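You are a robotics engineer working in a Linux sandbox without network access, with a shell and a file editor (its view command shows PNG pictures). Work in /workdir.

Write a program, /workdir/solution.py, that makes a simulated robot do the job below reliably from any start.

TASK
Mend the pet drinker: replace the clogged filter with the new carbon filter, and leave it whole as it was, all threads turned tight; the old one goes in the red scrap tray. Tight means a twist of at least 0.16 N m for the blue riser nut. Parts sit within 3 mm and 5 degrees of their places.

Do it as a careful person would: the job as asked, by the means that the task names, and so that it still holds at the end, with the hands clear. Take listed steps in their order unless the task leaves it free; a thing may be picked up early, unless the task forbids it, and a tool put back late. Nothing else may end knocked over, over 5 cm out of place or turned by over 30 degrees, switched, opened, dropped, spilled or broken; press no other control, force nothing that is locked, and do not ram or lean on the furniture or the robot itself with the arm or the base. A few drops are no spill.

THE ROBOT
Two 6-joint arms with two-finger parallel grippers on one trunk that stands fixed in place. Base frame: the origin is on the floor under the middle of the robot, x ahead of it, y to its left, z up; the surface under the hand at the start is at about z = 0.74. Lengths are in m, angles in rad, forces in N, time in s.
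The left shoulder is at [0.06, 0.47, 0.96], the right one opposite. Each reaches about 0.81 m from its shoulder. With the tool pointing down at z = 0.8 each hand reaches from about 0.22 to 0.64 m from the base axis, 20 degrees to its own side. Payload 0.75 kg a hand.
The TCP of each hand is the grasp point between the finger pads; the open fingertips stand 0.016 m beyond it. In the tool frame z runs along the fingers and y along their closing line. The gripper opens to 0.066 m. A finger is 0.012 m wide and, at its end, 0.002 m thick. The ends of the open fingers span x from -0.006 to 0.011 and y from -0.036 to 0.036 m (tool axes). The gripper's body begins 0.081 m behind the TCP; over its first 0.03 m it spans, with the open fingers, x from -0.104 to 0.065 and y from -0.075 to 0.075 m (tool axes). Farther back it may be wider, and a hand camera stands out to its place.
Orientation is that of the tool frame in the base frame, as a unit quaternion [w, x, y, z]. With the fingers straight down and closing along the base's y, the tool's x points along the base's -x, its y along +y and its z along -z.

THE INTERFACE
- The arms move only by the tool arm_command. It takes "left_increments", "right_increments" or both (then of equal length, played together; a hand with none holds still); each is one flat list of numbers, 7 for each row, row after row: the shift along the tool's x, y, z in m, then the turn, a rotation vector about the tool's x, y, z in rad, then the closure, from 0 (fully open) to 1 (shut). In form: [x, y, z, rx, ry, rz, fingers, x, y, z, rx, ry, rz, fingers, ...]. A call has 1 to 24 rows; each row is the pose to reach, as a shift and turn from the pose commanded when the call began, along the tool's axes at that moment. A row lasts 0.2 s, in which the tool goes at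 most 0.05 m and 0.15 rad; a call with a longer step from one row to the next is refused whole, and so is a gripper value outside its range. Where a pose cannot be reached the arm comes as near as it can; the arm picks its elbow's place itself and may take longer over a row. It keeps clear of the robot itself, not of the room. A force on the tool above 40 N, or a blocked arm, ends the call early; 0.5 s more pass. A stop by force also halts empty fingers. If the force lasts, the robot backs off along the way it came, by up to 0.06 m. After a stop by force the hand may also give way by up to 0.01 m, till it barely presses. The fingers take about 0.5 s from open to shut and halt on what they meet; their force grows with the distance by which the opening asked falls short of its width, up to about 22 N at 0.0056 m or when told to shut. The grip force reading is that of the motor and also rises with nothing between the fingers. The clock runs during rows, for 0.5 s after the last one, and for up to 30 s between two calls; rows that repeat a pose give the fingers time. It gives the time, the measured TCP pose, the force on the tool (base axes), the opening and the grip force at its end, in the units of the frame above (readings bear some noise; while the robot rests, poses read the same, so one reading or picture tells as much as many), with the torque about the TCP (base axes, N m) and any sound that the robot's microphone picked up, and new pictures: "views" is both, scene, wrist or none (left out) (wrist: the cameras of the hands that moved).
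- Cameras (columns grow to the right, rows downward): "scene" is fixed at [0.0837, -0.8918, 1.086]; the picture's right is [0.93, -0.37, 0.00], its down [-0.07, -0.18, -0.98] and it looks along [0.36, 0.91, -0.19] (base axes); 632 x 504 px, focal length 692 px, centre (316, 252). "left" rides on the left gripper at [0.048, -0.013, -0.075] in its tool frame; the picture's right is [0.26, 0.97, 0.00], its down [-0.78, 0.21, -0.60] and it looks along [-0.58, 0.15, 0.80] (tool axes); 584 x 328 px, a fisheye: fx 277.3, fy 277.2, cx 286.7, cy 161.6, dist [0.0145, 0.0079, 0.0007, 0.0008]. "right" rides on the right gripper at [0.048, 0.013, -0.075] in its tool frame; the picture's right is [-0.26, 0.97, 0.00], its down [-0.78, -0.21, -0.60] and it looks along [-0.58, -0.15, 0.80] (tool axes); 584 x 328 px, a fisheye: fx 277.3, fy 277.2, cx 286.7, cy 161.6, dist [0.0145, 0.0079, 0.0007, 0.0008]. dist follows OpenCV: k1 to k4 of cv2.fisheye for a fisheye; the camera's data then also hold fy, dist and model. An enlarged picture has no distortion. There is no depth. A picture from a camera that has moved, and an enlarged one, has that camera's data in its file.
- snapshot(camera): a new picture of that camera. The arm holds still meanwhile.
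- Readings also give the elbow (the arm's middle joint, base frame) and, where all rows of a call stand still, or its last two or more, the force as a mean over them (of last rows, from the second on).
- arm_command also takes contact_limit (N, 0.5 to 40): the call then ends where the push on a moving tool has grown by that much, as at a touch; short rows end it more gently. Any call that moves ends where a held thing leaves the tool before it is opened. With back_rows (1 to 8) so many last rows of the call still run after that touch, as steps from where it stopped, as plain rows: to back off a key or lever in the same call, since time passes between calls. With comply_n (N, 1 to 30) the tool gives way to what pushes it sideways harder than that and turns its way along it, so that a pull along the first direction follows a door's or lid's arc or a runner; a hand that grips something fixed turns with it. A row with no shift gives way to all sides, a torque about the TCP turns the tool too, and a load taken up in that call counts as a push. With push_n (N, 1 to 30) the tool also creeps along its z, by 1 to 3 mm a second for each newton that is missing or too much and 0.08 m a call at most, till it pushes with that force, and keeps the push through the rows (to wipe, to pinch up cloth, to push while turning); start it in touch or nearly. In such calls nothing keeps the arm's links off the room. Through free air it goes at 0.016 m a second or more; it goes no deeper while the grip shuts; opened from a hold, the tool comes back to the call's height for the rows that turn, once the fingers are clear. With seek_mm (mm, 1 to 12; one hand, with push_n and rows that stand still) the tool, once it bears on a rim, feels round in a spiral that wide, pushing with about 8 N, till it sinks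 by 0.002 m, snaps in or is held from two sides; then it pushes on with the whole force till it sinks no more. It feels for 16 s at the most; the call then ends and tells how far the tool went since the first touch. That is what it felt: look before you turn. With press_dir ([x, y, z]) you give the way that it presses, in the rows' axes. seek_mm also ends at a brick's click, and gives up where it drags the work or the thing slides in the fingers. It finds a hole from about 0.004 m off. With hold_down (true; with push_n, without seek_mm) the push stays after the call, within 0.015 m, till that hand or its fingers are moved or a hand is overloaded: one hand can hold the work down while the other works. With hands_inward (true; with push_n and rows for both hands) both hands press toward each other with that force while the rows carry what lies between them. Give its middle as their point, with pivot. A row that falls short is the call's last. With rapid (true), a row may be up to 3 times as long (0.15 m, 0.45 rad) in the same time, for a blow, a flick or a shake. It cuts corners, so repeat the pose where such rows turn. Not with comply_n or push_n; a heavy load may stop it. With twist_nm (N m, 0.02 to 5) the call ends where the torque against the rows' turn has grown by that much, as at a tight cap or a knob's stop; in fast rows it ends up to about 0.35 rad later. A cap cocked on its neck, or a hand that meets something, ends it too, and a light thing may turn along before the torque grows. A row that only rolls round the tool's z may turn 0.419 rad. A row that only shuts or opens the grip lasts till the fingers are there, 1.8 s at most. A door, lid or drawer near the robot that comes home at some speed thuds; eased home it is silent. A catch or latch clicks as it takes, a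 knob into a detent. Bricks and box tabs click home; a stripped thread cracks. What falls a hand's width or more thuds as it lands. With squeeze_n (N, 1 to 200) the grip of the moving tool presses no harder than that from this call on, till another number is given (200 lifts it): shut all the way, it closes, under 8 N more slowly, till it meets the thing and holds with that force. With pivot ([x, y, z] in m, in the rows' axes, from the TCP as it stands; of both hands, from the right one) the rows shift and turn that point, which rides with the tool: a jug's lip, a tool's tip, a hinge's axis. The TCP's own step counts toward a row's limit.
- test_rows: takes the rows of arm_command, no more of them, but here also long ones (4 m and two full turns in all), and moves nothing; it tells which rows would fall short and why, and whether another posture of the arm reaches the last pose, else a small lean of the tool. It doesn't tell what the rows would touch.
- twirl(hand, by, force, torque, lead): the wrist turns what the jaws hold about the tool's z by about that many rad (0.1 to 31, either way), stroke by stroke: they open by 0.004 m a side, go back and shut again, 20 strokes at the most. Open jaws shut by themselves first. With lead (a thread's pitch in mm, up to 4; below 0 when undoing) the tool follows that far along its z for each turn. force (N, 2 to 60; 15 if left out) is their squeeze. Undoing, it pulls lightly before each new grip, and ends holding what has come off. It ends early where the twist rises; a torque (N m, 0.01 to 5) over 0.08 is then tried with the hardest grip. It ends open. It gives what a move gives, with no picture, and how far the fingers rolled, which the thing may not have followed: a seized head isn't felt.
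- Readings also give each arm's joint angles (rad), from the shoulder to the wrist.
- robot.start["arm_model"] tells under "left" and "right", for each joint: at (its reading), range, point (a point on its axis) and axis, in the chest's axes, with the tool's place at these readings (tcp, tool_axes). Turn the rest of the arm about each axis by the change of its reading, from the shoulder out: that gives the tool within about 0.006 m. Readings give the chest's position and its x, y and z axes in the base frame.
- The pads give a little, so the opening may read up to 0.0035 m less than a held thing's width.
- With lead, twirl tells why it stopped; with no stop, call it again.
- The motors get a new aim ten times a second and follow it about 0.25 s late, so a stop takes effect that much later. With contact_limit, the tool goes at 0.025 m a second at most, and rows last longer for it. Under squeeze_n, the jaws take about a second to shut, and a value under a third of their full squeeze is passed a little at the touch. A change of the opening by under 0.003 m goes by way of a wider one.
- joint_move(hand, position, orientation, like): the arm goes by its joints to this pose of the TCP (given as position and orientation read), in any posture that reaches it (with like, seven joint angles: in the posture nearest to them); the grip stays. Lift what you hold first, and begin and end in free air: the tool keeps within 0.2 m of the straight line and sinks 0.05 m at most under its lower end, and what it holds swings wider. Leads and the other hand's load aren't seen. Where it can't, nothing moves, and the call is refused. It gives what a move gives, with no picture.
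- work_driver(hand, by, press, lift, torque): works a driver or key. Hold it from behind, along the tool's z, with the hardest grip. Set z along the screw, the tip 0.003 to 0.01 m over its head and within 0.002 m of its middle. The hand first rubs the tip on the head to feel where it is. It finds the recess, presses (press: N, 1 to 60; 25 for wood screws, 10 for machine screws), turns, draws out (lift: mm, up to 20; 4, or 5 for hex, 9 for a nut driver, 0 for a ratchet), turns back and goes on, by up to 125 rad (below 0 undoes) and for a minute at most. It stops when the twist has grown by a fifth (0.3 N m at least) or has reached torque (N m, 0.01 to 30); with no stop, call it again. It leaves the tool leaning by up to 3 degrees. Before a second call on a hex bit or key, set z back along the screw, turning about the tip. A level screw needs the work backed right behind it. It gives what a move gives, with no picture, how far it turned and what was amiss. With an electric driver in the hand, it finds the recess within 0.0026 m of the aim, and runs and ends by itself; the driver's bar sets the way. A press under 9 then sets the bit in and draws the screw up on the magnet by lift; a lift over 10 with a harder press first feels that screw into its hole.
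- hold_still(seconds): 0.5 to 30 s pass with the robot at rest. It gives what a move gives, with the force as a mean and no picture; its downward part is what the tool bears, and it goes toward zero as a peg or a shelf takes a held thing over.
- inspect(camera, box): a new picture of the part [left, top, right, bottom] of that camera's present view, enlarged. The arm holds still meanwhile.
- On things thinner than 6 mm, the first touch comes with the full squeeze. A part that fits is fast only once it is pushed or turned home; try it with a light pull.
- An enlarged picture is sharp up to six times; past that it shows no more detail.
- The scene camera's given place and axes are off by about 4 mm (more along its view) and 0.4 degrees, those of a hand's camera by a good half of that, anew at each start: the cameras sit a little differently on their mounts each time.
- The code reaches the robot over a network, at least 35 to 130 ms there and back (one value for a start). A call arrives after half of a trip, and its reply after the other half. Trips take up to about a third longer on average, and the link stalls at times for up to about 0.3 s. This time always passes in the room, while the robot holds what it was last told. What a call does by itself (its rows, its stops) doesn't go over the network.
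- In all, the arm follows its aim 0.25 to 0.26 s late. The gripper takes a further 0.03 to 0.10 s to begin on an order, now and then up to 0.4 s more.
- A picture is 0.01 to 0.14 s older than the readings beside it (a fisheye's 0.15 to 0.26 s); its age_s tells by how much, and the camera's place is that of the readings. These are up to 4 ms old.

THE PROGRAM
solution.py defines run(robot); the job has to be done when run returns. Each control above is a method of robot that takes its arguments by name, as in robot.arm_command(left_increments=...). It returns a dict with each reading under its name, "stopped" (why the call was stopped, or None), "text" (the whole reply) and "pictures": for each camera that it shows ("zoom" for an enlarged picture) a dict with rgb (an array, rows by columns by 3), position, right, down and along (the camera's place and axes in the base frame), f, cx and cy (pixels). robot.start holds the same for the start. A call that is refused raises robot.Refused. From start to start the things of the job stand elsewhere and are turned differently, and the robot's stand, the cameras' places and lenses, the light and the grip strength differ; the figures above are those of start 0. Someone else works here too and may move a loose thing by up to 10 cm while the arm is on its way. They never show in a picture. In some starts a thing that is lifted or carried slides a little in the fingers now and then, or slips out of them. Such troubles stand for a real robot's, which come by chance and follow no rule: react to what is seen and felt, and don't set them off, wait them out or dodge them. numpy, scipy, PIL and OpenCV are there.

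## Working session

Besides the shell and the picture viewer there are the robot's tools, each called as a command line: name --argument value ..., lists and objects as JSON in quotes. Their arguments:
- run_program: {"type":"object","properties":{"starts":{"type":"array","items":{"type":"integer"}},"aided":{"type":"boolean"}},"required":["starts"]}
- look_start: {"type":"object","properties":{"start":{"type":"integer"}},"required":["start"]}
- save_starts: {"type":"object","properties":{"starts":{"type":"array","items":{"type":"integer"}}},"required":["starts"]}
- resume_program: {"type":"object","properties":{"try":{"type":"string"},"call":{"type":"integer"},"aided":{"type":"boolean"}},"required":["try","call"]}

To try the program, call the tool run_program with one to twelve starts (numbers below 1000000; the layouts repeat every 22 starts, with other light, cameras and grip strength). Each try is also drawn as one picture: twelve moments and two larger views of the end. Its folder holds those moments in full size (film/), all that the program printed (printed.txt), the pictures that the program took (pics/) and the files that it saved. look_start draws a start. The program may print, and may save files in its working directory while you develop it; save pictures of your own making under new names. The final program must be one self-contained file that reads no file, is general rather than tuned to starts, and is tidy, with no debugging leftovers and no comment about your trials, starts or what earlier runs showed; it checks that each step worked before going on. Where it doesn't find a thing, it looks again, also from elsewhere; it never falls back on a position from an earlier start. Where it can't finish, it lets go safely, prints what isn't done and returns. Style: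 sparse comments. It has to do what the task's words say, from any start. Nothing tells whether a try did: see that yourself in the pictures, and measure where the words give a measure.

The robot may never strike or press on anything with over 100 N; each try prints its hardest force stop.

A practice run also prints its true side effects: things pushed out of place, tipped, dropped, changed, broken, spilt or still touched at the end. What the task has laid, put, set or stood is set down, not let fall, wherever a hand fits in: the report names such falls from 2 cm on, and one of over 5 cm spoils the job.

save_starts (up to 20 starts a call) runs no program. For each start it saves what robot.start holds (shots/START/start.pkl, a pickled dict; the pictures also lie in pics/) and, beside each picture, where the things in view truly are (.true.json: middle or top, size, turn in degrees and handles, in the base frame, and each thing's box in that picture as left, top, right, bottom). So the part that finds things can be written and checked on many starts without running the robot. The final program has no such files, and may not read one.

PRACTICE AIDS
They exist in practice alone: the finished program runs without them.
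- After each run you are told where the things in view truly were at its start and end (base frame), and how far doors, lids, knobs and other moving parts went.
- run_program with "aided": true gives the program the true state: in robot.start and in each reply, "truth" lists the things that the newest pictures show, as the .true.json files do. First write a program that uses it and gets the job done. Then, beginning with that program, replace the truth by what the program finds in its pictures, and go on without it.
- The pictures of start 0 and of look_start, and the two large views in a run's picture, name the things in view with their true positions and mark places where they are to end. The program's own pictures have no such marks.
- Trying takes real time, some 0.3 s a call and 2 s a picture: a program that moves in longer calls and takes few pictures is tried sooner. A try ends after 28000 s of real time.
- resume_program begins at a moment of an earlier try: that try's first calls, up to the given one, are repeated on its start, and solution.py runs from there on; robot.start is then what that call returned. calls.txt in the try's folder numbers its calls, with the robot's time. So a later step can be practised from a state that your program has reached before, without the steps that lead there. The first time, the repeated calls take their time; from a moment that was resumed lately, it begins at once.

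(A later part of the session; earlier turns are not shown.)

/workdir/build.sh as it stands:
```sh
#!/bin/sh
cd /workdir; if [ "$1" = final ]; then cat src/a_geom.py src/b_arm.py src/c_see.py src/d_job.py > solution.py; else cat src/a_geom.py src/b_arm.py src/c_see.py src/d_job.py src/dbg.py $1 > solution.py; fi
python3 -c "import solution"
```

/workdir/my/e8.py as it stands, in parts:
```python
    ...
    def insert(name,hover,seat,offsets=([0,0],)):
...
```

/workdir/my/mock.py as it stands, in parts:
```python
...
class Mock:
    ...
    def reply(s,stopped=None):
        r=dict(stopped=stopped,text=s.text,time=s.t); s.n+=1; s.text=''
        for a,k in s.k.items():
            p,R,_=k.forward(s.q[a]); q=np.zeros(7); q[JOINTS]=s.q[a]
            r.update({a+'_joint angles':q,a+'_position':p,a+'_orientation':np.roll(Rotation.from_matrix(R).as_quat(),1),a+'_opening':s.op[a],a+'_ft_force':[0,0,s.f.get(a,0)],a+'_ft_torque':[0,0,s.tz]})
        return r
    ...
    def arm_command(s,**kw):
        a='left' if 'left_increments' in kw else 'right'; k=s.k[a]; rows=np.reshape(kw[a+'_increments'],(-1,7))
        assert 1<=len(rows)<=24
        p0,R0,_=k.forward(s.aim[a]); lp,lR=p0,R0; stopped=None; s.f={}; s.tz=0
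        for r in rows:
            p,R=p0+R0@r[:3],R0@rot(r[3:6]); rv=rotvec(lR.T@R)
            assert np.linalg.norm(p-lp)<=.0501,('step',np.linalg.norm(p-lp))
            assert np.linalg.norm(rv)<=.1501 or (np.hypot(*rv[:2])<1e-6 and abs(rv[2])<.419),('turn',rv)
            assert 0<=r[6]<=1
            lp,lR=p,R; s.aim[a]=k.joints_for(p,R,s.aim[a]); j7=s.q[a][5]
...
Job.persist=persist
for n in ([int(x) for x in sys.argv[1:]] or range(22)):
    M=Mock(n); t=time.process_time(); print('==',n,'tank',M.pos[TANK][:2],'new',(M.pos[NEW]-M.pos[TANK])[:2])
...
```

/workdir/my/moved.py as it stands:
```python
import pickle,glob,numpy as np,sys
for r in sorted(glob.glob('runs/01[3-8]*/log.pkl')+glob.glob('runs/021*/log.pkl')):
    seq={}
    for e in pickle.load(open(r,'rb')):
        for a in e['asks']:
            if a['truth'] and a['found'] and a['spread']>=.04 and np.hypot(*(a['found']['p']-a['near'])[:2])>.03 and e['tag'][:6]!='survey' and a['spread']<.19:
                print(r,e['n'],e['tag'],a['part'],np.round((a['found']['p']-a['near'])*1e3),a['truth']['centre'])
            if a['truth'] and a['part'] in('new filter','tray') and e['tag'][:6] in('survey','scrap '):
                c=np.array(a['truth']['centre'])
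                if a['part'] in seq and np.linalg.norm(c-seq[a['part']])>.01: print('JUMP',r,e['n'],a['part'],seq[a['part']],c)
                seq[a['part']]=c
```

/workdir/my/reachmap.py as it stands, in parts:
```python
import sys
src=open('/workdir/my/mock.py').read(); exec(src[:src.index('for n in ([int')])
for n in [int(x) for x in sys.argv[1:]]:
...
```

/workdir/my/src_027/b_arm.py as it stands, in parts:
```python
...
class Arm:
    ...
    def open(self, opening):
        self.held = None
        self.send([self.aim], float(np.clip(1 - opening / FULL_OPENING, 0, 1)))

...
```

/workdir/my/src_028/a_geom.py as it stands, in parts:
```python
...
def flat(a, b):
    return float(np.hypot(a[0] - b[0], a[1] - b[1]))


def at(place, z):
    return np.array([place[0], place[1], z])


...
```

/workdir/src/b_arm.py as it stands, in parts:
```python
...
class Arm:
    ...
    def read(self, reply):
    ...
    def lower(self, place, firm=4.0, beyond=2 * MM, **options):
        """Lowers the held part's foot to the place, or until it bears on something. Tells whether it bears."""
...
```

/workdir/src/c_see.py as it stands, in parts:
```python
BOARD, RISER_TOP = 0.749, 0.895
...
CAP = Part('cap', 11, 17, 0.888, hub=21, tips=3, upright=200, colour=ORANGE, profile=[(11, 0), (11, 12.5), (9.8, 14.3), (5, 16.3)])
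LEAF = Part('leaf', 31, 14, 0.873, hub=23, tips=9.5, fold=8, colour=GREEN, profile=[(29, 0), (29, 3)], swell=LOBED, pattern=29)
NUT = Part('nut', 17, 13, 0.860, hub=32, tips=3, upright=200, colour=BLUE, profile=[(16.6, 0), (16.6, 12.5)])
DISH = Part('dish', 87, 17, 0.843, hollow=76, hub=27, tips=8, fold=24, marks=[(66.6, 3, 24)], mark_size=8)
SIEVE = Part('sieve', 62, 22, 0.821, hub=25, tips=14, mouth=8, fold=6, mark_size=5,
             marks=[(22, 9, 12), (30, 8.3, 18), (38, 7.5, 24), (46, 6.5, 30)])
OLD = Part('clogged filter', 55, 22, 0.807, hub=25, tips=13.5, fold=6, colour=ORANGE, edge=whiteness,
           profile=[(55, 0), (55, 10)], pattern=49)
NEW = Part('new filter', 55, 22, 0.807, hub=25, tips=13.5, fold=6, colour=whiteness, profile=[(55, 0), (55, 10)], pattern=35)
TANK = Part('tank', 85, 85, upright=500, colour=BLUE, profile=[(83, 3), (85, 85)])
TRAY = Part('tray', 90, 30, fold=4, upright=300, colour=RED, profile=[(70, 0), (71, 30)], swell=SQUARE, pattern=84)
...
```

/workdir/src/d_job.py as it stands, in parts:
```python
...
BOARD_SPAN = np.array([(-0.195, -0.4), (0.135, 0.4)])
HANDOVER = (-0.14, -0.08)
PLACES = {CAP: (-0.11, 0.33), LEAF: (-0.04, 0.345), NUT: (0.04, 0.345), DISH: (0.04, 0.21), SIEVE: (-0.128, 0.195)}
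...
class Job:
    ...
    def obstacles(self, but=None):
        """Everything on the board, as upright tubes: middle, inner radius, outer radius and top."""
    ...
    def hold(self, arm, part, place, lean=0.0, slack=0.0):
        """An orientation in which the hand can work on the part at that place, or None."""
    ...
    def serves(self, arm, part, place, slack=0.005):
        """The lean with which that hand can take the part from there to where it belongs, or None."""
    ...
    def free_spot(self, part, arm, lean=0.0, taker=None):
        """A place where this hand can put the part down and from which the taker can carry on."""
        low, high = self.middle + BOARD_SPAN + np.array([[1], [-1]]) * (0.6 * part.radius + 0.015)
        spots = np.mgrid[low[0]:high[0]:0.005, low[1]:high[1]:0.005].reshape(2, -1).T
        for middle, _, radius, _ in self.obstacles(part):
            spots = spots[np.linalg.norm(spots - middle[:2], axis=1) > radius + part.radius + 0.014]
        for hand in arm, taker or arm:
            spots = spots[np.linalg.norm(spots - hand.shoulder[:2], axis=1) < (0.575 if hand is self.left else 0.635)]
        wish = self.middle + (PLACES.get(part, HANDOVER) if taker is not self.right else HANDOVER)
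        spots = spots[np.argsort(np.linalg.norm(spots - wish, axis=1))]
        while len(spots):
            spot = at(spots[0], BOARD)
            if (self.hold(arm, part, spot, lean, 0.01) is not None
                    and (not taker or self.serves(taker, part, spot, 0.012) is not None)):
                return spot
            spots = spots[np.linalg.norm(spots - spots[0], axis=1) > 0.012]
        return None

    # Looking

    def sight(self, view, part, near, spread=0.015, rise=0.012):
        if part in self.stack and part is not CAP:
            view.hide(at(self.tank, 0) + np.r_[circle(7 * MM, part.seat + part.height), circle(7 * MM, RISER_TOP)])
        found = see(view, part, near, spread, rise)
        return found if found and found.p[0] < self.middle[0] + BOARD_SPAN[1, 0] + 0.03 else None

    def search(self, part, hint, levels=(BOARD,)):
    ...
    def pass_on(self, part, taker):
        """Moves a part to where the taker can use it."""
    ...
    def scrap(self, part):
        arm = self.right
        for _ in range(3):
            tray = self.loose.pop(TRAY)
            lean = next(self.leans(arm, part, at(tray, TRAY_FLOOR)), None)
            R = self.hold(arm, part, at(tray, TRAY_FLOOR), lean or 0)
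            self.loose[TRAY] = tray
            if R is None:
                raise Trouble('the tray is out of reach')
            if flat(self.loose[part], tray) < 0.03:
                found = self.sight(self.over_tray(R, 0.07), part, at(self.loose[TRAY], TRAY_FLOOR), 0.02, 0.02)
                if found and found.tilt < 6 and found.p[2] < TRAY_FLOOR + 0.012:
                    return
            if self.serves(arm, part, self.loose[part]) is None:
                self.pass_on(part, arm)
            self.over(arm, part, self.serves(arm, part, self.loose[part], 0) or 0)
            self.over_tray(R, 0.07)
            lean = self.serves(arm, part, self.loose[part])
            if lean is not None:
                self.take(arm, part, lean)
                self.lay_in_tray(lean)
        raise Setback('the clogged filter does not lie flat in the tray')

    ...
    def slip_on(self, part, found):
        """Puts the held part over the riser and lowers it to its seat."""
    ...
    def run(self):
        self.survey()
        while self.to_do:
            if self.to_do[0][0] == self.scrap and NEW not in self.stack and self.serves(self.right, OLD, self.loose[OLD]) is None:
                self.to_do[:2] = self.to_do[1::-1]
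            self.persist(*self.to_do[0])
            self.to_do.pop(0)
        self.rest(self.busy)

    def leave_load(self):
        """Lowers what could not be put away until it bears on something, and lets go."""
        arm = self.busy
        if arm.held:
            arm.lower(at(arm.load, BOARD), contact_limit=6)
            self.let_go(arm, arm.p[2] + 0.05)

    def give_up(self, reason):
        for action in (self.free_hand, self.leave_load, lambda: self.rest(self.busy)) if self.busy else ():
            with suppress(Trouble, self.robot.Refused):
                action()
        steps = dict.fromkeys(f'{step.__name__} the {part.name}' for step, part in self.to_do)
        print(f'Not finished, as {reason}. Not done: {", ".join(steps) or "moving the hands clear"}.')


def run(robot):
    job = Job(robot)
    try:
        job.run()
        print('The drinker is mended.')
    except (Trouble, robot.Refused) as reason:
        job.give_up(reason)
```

```bash
cd /workdir; grep -n "new filter" runs/026_start13/trace.txt | cut -c1-170 | head; echo; grep -n "see new filter\|over .* new\|grip .* new" runs/022_start227/trace.txt | cut -c1-170 | head -20; python3 my/moved.py 2>/dev/null | head -20
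```

```text
7:  7   14   search new filter [0.432, -0.027]
10: 10   23     see new filter [431.6 -27.1 749. ] (array([-48.7,  30.3,  -0. ]), array([2.2, 0.1]), 'yaw 11.7 sup 1.00') None 0.4s
14: 12   26   over right new filter 0.0
16: 15   30     see new filter [382.9   3.2 749. ] None None 0.7s
17: 15   30     see new filter [382.9   3.2 749. ] (array([ 11. , -53.6,  -0. ]), array([ 1.2, -1.2]), 'yaw 23.5 sup 0.97') None 0.3s
19: 17   34     see new filter [395.3 -51.9 749. ] (array([ 2.1,  1.8, -0.2]), array([0.3, 0.6]), 'yaw 23.4 sup 1.00') None 0.3s

12: 10   23     see new filter [ 329.8 -135.4  749. ] (array([-20.2,  50. ,   2.3]), array([ 2.9, -1.6]), 'yaw -27.6 sup 1.00') None 0.4s
16: 12   26   over right new filter 0.175
18: 15   31     see new filter [309.7 -85.5 749. ] (array([ 5.1, -2.6,  2.7]), array([ 1. , -1.7]), 'yaw -25.3 sup 1.00') None 0.3s
20: 17   34     see new filter [315.9 -90.  749. ] (array([0.9, 0.1, 0.4]), array([-0. , -0.2]), 'yaw -36.6 sup 1.00') None 0.3s
280:197  354   over left new filter 0.175
284:201  365     see new filter [316.8 -90.2 749. ] (array([ -3.8, -13.5,  -0.1]), array([0.2, 1.6]), 'yaw -24.0 sup 1.00') None 0.3s
286:203  367     see new filter [ 313.  -103.7  749. ] (array([ 0.4,  0.4, -1. ]), array([0.1, 1.8]), 'yaw -29.7 sup 1.00') None 0.3s
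287:203  367   grip left new filter [0.313, -0.103, 0.748] 
296:212  377     see new filter [ 312.6 -100.4  760.4] (array([ 0. , -0.3,  4. ]), array([0.3, 1. ]), 'yaw -31.2 sup 1.00') None 0.3s
300:214  379     see new filter [288.3 -37.3 787.8] (array([-0. , -0. , -0.1]), array([-0. ,  2.1]), 'yaw -34.5 sup 1.00') None 0.3s
309:222  389     see new filter [289.  -40.7 749. ] (array([ 0.5, -0.6, -0.2]), array([0.4, 2. ]), 'yaw -28.0 sup 1.00') None 0.3s
313:224  393   over left new filter 0.0
315:226  397     see new filter [289.5 -41.3 749. ] (array([ 30.3, -31.1,  -0.1]), array([1.2, 1.3]), 'yaw -25.9 sup 0.90') None 0.5s
316:226  397   TROUBLE in over the new filter has to be reached in another way
323:228  400   over left new filter 0.175
325:230  404     see new filter [319.8 -72.4 749. ] (array([ 27.2, -34.8,   0.5]), array([ 2.5, -0.4]), 'yaw -27.6 sup 0.91') None 0.4s
326:230  404   TROUBLE in over the new filter has to be reached in another way
334:232  407   over left new filter 0.297
336:234  410     see new filter [ 346.9 -107.2  749. ] (array([-3.1,  1.4, -0. ]), array([0.2, 1.6]), 'yaw -27.5 sup 0.99') None 0.2s
337:234  410   grip left new filter [0.344, -0.106, 0.749] 
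JUMP runs/015_start13/log.pkl 13 new filter [0.384 0.005 0.76 ] [ 0.417 -0.066  0.76 ]
runs/015_start20/log.pkl 215 fit sieve sieve [-10. -57.   2.] [0.298, 0.177, 0.76]
runs/018_start10/log.pkl 245 fit sieve sieve [12. 42. -1.] [0.363, 0.342, 0.76]
runs/018_start12/log.pkl 215 fit new filter new filter [ 34. -67.   1.] [0.322, -0.099, 0.76]
```

```bash
cd /workdir; export OMP_NUM_THREADS=1; cat > my/mc.py <<'E'
import sys,io,contextlib,os
src=open('/workdir/my/mock.py').read().split("for n in ([int(x)")[0]
exec(src)
def free(M,part,xy,gap=.003):
    lo,hi=M.mid+BOARD_SPAN
    if (xy<lo+part.radius*.5).any() or (xy>hi-part.radius*.5).any(): return False
    return all(o is part or flat(P,xy)>(o.radius if o is not TRAY else .08)+part.radius+gap for o,P in M.pos.items() if P[2]<.76)
_ac=Mock.arm_command
def arm_command(s,**kw):
    a='left' if 'left_increments' in kw else 'right'; h=s.held[a]; rows=np.reshape(kw[a+'_increments'],(-1,7))
    if h and h[0] is NUT and not s.drifted and s.turns>3:
        s.drifted=True; d=s.rng.normal(0,.006,2); d*=min(1,.0125/np.linalg.norm(d)); s.ev.append('drift %s'%np.round(d*1e3))
        s.pend=d
    if s.pend is not None and not h:
        for p,P in s.pos.items():
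            if p is not TANK and flat(P,s.pos[TANK])<.02: s.pos[p]=P+np.r_[s.pend,0]
        s.pos[TANK]=s.pos[TANK]+np.r_[s.pend,0]; s.pend=None
    if h and len(rows)>8 and len(kw)==1 and s.intravel and s.rng.random()<s.pslip:
        k=s.rng.integers(2,len(rows)); r=_ac(s,**{a+'_increments':np.ravel(rows[:k])}); part=h[0]
        for i in range(200):
            xy=s.pos[part][:2]+s.rng.normal(0,.02+i*.0005,2)
            if free(s,part,xy): break
        else: return _ac(s,**kw)
        s.pos[part]=at(xy,BOARD); s.held[a]=None; s.op[a]=0; s.aim[a]=s.q[a].copy(); s.ev.append('slip %s %s'%(part.name,np.round((xy-s.mid)*1e3)))
        return s.reply('the held thing left the tool')
    return _ac(s,**kw)
Mock.arm_command=arm_command
_t=Job.travel
def travel(s,*a):
    M.intravel=True
    try: return _t(s,*a)
    finally: M.intravel=False
Job.travel=travel
_o=Job.over
def over(s,arm,part,lean=0.):
    if M.pmove and M.rng.random()<M.pmove*(3 if part is NEW else 1):
        for i in range(50):
            t=M.rng.uniform(0,7); xy=M.pos[part][:2]+M.rng.uniform(.04,.1)*np.array([np.cos(t),np.sin(t)])
            if free(M,part,xy,.01): M.pos[part]=at(xy,BOARD); M.pmove=0; M.ev.append('move %s %s'%(part.name,np.round((xy-M.mid)*1e3))); break
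    return _o(s,arm,part,lean)
Job.over=over
for seed in (range(int(sys.argv[1]),int(sys.argv[2])) if len(sys.argv)==3 and not os.environ.get('V') else map(int,sys.argv[1:])):
    M=Mock(seed%22); rng=M.rng=np.random.default_rng(seed); M.ev=[]; M.drifted=False; M.pend=None; M.intravel=False
    d=np.r_[rng.normal(0,.005,2),0]
    for p in M.pos: M.pos[p]=M.pos[p]+(d if p not in(NEW,TRAY) else d+np.r_[rng.normal(0,.005,2),0])
    M.mid=M.pos[TANK][:2].copy(); M.pslip=.05*(seed//22%3==1); M.pmove=.1*(seed//22%3==2)
    out=io.StringIO(); t=time.process_time()
    with contextlib.redirect_stdout(out):
        try: run(M)
        except Exception: print('CRASH',traceback.format_exc(limit=-2).replace('\n',' '))
    L=out.getvalue().strip().split('\n'); ok=L[-1]=='The drinker is mended.' and flat(M.pos[OLD],M.pos[TRAY])<.02 and all(flat(M.pos[p],M.pos[TANK])<.002 for p in(NEW,SIEVE,DISH,NUT,LEAF,CAP))
    notes=[x for x in M.notes if not x.startswith('miss')]
    print(seed,seed%22,'OK' if ok else 'FAIL '+M.tag+': '+L[-1].split('Not done')[0],M.ev,notes,len(L)-1,'t%.0f cpu%.0f'%(M.t,time.process_time()-t),flush=True)
    if os.environ.get('V'): print('\n'.join(L)); print(M.log); print({p.name:np.round((P[:2]-M.mid)*1e3).tolist() for p,P in M.pos.items()},M.mid)
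E
(timeout 560 python3 my/mc.py 0 66 > my/m1.txt & timeout 560 python3 my/mc.py 66 132 > my/m2.txt; wait); cat my/m1.txt my/m2.txt | wc -l; cat my/m1.txt my/m2.txt | grep -v "OK .*\[\] [0-9]* t" | cut -c1-260
```

```text
132
4 4 FAIL remove clogged filter: Not finished, as there is no room for the clogged filter.  ['drift [-10.   1.]'] [] 0 t266 cpu3
15 15 FAIL remove clogged filter: Not finished, as there is no room for the clogged filter.  ['drift [-3. 12.]'] [] 0 t263 cpu3
20 20 FAIL remove clogged filter: Not finished, as there is no room for the clogged filter.  ['drift [-6.  6.]'] [] 0 t265 cpu3
24 2 FAIL remove clogged filter: Not finished, as there is no room for the clogged filter.  ['drift [-8.  6.]'] [] 0 t265 cpu3
35 13 FAIL fit new filter: Not finished, as the new filter cannot be reached or passed on.  ['drift [-4.  3.]', 'slip new filter [  49. -135.]'] [] 1 t294 cpu3
52 8 FAIL scrap clogged filter: Not finished, as the clogged filter cannot be reached or passed on.  ['drift [ 3. -2.]', 'move clogged filter [-166.   37.]'] [] 1 t287 cpu3
68 2 FAIL remove clogged filter: Not finished, as there is no room for the clogged filter.  ['drift [-9.  5.]'] [] 0 t265 cpu3
73 7 FAIL remove clogged filter: Not finished, as there is no room for the clogged filter.  ['drift [-7.  7.]'] [] 0 t263 cpu3
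77 11 FAIL remove clogged filter: Not finished, as there is no room for the clogged filter.  ['drift [-11.  -6.]'] [] 0 t263 cpu2
89 1 OK ['drift [ 3. -5.]'] ['new filter hits tank in fit new filter'] 0 t683 cpu7
103 15 FAIL remove clogged filter: Not finished, as there is no room for the clogged filter.  ['drift [-12.   5.]'] [] 0 t265 cpu3
107 19 FAIL remove clogged filter: Not finished, as there is no room for the clogged filter.  ['drift [-3. -4.]', 'slip sieve [-140.  173.]'] [] 1 t279 cpu3
```

```bash
cd /workdir; export OMP_NUM_THREADS=1; python3 - <<'E'
def sub(f,old,new):
    s=open(f).read(); assert s.count(old)==1,(f,old); open(f,'w').write(s.replace(old,new))
s=open('src/d_job.py').read()
a=s.index("        low, high = self.middle + BOARD_SPAN"); b=s.index("    # Looking")
new='''        low, high = self.middle + BOARD_SPAN + np.array([[1], [-1]]) * (0.35 * part.radius + 0.01)
        grid = np.mgrid[low[0]:high[0]:0.005, low[1]:high[1]:0.005].reshape(2, -1).T
        for hand in arm, taker or arm:
            grid = grid[np.linalg.norm(grid - hand.shoulder[:2], axis=1) < (0.575 if hand is self.left else 0.635)]
        wish = self.middle + (PLACES.get(part, HANDOVER) if taker is not self.right else HANDOVER)
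        grid = grid[np.argsort(np.linalg.norm(grid - wish, axis=1))]
        gaps = np.min([np.linalg.norm(grid - middle[:2], axis=1) - radius for middle, _, radius, _ in self.obstacles(part)], axis=0)
        for gap in 0.014, 0.008:
            spots = grid[gaps > part.radius + gap]
            while len(spots):
                spot = at(spots[0], BOARD)
                if (self.hold(arm, part, spot, lean, 0.01) is not None
                        and (not taker or self.serves(taker, part, spot, 0.012) is not None)):
                    return spot
                spots = spots[np.linalg.norm(spots - spots[0], axis=1) > 0.012]
        return None

'''
open('src/d_job.py','w').write(s[:a]+new+s[b:])
E
(timeout 570 python3 my/mc.py 0 66 > my/m1.txt & timeout 570 python3 my/mc.py 66 132 > my/m2.txt; wait); cat my/m1.txt my/m2.txt | wc -l; cat my/m1.txt my/m2.txt | grep -v "OK .*\[\] [0-9]* t" | cut -c1-260
```

```text
132
57 13 FAIL scrap clogged filter: Not finished, as the clogged filter cannot be reached or passed on.  ['drift [ 5. -5.]', 'move clogged filter [-164.   56.]'] [] 1 t300 cpu3
89 1 OK ['drift [ 3. -5.]'] ['new filter hits tank in fit new filter'] 0 t684 cpu7
```

```bash
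cd /workdir; export OMP_NUM_THREADS=1; V=1 python3 my/mc.py 57 89 | cut -c1-400; sed -i 's/M.pslip=.05\*(seed\/\/22%3==1); M.pmove=.1\*(seed\/\/22%3==2)/M.pslip=(.05*(seed\/\/22%3==1) if seed<132 else .07*(seed\/\/22%2)); M.pmove=(.1*(seed\/\/22%3==2) if seed<132 else .15*(1-seed\/\/22%2))/' my/mc.py; (timeout 540 python3 my/mc.py 132 200 > my/m1.txt & timeout 540 python3 my/mc.py 200 270 > my/m2.txt; wait); cat my/m1.txt my/m2.txt | wc -l; cat my/m1.txt my/m2.txt | grep -v "OK .*\[\] [0-9]* t" | cut -c1-260
```

```text
57 13 FAIL scrap clogged filter: Not finished, as the clogged filter cannot be reached or passed on.  ['drift [ 5. -5.]', 'move clogged filter [-164.   56.]'] [] 1 t300 cpu3
the clogged filter has to be reached in another way: trying again
Not finished, as the clogged filter cannot be reached or passed on. Not done: scrap the clogged filter, fit the new filter, fit the sieve, fit the dish, fit the nut, fit the leaf, fit the cap.
['cap[-111, 329] 53', 'leaf[-39, 346] 77', 'nut[36, 351] 189', 'dish[36, 215] 214', 'siev[-133, 202] 241', 'clog[-155, -11] 267']
{'cap': [-111.0, 329.0], 'leaf': [-39.0, 346.0], 'nut': [41.0, 346.0], 'dish': [41.0, 210.0], 'sieve': [-128.0, 197.0], 'clogged filter': [-164.0, 56.0], 'tank': [5.0, -5.0], 'new filter': [-138.0, -140.0], 'tray': [46.0, -308.0]} [0.532 0.154]
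89 1 OK ['drift [ 3. -5.]'] ['new filter hits tank in fit new filter'] 0 t684 cpu7
The drinker is mended.
['cap[-111, 329] 54', 'leaf[-39, 346] 78', 'nut[38, 351] 190', 'dish[37, 216] 214', 'siev[-132, 202] 240', 'clog[-144, -75] 265', 'clog[46, -303] 307', 'new [0, 0] 371', 'siev[0, 0] 405', 'dish[0, 0] 439', 'nut[0, 0] 603', 'leaf[0, 0] 637', 'cap[0, 0] 671', 'clog[46, -303] 679']
{'cap': [3.0, -5.0], 'leaf': [3.0, -5.0], 'nut': [3.0, -5.0], 'dish': [3.0, -5.0], 'sieve': [3.0, -5.0], 'clogged filter': [50.0, -308.0], 'tank': [3.0, -5.0], 'new filter': [3.0, -5.0], 'tray': [50.0, -308.0]} [0.427 0.151]
138
150 18 OK ['drift [  5. -11.]'] ['new filter hits tank in fit new filter'] 0 t685 cpu7
154 0 FAIL fit nut: Not finished, as the nut cannot be reached or passed on.  ['drift [-2.  5.]', 'slip clogged filter [-108. -348.]', 'slip nut [100. -37.]'] [] 2 t502 cpu6
155 1 OK ['drift [ 6. -6.]'] ['new filter hits tank in fit new filter'] 0 t682 cpu7
228 8 OK ['move new filter [ -50. -142.]', 'drift [ -2. -10.]'] ['new filter hits tank in fit new filter'] 0 t663 cpu7
250 8 FAIL fit leaf: Not finished, as the leaf cannot be reached or passed on.  ['drift [ 4. -8.]', 'slip sieve [-134.   93.]', 'slip leaf [-37. 160.]', 'slip leaf [106.  58.]'] [] 3 t662 cpu7
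260 18 OK ['drift [ 8. -1.]'] ['new filter hits tank in fit new filter'] 0 t683 cpu7
```

```bash
cd /workdir; export OMP_NUM_THREADS=1; python3 - <<'E'
def sub(f,old,new):
    s=open(f).read(); assert s.count(old)==1,(f,old); open(f,'w').write(s.replace(old,new))
f='src/d_job.py'
sub(f,"""            if self.serves(arm, part, self.loose[part]) is None:
                self.pass_on(part, arm)
            self.over(arm, part, self.serves(""","""            if self.serves(arm, part, self.loose[part]) is None:
                if NEW not in self.stack:  # There is more room once the new filter is in.
                    return self.to_do.insert(2, self.to_do[0])
                self.pass_on(part, arm)
            self.over(arm, part, self.serves(""")
sub(f,"""            if self.to_do[0][0] == self.scrap and NEW not in self.stack and self.serves(self.right, OLD, self.loose[OLD]) is None:
                self.to_do[:2] = self.to_do[1::-1]
""","")
sub(f,'''    def leave_load(self):
        """Lowers what could not be put away until it bears on something, and lets go."""
        arm = self.busy
        if arm.held:
            arm.lower(at(arm.load, BOARD), contact_limit=6)
''','''    def put_back(self):
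        if self.left.held and flat(self.left.p, self.tank) < 0.02:
            self.slip_on(self.left.held, None)

    def leave_load(self):
        """Lowers what could not be put away until it bears on something, and lets go."""
        arm = self.busy
        if arm.held:
            arm.lower(at(arm.load, BOARD), contact_limit=15)
''')
sub(f,"(self.free_hand, self.leave_load, lambda","(self.free_hand, self.put_back, self.leave_load, lambda")
E
V=1 python3 my/mc.py 57 19 41 | cut -c1-330;  sed -i 's/M.pslip=(.05/M.rng2=None; M.pslip=(.05/' my/mc.py; (timeout 520 python3 my/mc.py 270 336 > my/m1.txt & timeout 520 python3 my/mc.py 336 402 > my/m2.txt; wait); cat my/m1.txt my/m2.txt | wc -l; cat my/m1.txt my/m2.txt | grep -v "OK .*\[\] [0-9]* t" | cut -c1-260
```

```text
57 13 OK ['drift [ 5. -5.]', 'move clogged filter [-164.   56.]'] [] 1 t734 cpu8
the clogged filter has to be reached in another way: trying again
The drinker is mended.
['cap[-111, 329] 53', 'leaf[-39, 346] 77', 'nut[36, 351] 189', 'dish[36, 215] 214', 'siev[-133, 202] 241', 'clog[-155, -11] 267', 'clog[-169, 61] 290', 'new [0, 0] 339', 'clog[41, -303] 399', 'siev[0, 0] 445', 'dish[0, 0] 481', 'nut[0, 0] 648', 'leaf[0, 0] 685', 'cap[0, 0] 721', 'clog[41, -303] 729']
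{'cap': [5.0, -5.0], 'leaf': [5.0, -5.0], 'nut': [5.0, -5.0], 'dish': [5.0, -5.0], 'sieve': [5.0, -5.0], 'clogged filter': [46.0, -308.0], 'tank': [5.0, -5.0], 'new filter': [5.0, -5.0], 'tray': [46.0, -308.0]} [0.532 0.154]
19 19 OK ['drift [4. 3.]'] [] 0 t684 cpu7
The drinker is mended.
['cap[-111, 329] 56', 'leaf[-39, 346] 80', 'nut[37, 343] 192', 'dish[37, 208] 217', 'siev[-132, 194] 242', 'clog[-155, 32] 267', 'clog[-155, 32] 267', 'new [0, 0] 305', 'clog[45, -320] 364', 'siev[0, 0] 406', 'dish[0, 0] 440', 'nut[0, 0] 603', 'leaf[0, 0] 637', 'cap[0, 0] 671', 'clog[45, -320] 679']
{'cap': [4.0, 3.0], 'leaf': [4.0, 3.0], 'nut': [4.0, 3.0], 'dish': [4.0, 3.0], 'sieve': [4.0, 3.0], 'clogged filter': [48.0, -317.0], 'tank': [4.0, 3.0], 'new filter': [4.0, 3.0], 'tray': [48.0, -317.0]} [0.528 0.157]
41 19 OK ['drift [-8. -8.]'] [] 0 t686 cpu7
The drinker is mended.
['cap[-111, 329] 57', 'leaf[-39, 346] 81', 'nut[49, 354] 192', 'dish[49, 218] 217', 'siev[-120, 205] 243', 'clog[-148, 47] 268', 'clog[-148, 47] 268', 'new [0, 0] 306', 'clog[47, -297] 366', 'siev[0, 0] 408', 'dish[0, 0] 442', 'nut[0, 0] 605', 'leaf[0, 0] 639', 'cap[0, 0] 673', 'clog[47, -297] 681']
{'cap': [-8.0, -8.0], 'leaf': [-8.0, -8.0], 'nut': [-8.0, -8.0], 'dish': [-8.0, -8.0], 'sieve': [-8.0, -8.0], 'clogged filter': [38.0, -305.0], 'tank': [-8.0, -8.0], 'new filter': [-8.0, -8.0], 'tray': [38.0, -304.0]} [0.524 0.153]
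132
287 1 OK ['drift [-0. -5.]', 'slip new filter [ -77. -136.]'] ['new filter hits tank in fit new filter'] 1 t705 cpu8
295 9 FAIL fit leaf: Not finished, as the leaf cannot be reached or passed on.  ['drift [-5.  4.]', 'slip nut [ 25. 334.]', 'slip leaf [113. -29.]'] [] 2 t637 cpu7
331 1 OK ['drift [-5. -2.]', 'slip new filter [  16. -144.]'] ['new filter hits tank in fit new filter'] 1 t717 cpu8
```

```bash
cd /workdir && cat build.sh && ./build.sh final && wc -l solution.py && python3 -c "import ast;ast.parse(open('solution.py').read())" && diff <(cat my/final_028.py) solution.py
```

```text
#!/bin/sh
cd /workdir; if [ "$1" = final ]; then cat src/a_geom.py src/b_arm.py src/c_see.py src/d_job.py > solution.py; else cat src/a_geom.py src/b_arm.py src/c_see.py src/d_job.py src/dbg.py $1 > solution.py; fi
python3 -c "import solution"
1277 solution.py
766,769c766,767
<         low, high = self.middle + BOARD_SPAN + np.array([[1], [-1]]) * (0.6 * part.radius + 0.015)
<         spots = np.mgrid[low[0]:high[0]:0.005, low[1]:high[1]:0.005].reshape(2, -1).T
<         for middle, _, radius, _ in self.obstacles(part):
<             spots = spots[np.linalg.norm(spots - middle[:2], axis=1) > radius + part.radius + 0.014]
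---
>         low, high = self.middle + BOARD_SPAN + np.array([[1], [-1]]) * (0.35 * part.radius + 0.01)
>         grid = np.mgrid[low[0]:high[0]:0.005, low[1]:high[1]:0.005].reshape(2, -1).T
771c769
<             spots = spots[np.linalg.norm(spots - hand.shoulder[:2], axis=1) < (0.575 if hand is self.left else 0.635)]
---
>             grid = grid[np.linalg.norm(grid - hand.shoulder[:2], axis=1) < (0.575 if hand is self.left else 0.635)]
773,779c771,780
<         spots = spots[np.argsort(np.linalg.norm(spots - wish, axis=1))]
<         while len(spots):
<             spot = at(spots[0], BOARD)
<             if (self.hold(arm, part, spot, lean, 0.01) is not None
<                     and (not taker or self.serves(taker, part, spot, 0.012) is not None)):
<                 return spot
<             spots = spots[np.linalg.norm(spots - spots[0], axis=1) > 0.012]
---
>         grid = grid[np.argsort(np.linalg.norm(grid - wish, axis=1))]
>         gaps = np.min([np.linalg.norm(grid - middle[:2], axis=1) - radius for middle, _, radius, _ in self.obstacles(part)], axis=0)
>         for gap in 0.014, 0.008:
>             spots = grid[gaps > part.radius + gap]
>             while len(spots):
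>                 spot = at(spots[0], BOARD)
>                 if (self.hold(arm, part, spot, lean, 0.01) is not None
>                         and (not taker or self.serves(taker, part, spot, 0.012) is not None)):
>                     return spot
>                 spots = spots[np.linalg.norm(spots - spots[0], axis=1) > 0.012]
1111a1113,1114
>                 if NEW not in self.stack:  # There is more room once the new filter is in.
>                     return self.to_do.insert(2, self.to_do[0])
1245,1246d1247
<             if self.to_do[0][0] == self.scrap and NEW not in self.stack and self.serves(self.right, OLD, self.loose[OLD]) is None:
<                 self.to_do[:2] = self.to_do[1::-1]
1250a1252,1255
>     def put_back(self):
>         if self.left.held and flat(self.left.p, self.tank) < 0.02:
>             self.slip_on(self.left.held, None)
> 
1255c1260
<             arm.lower(at(arm.load, BOARD), contact_limit=6)
---
>             arm.lower(at(arm.load, BOARD), contact_limit=15)
1259c1264
<         for action in (self.free_hand, self.leave_load, lambda: self.rest(self.busy)) if self.busy else ():
---
>         for action in (self.free_hand, self.put_back, self.leave_load, lambda: self.rest(self.busy)) if self.busy else ():
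```

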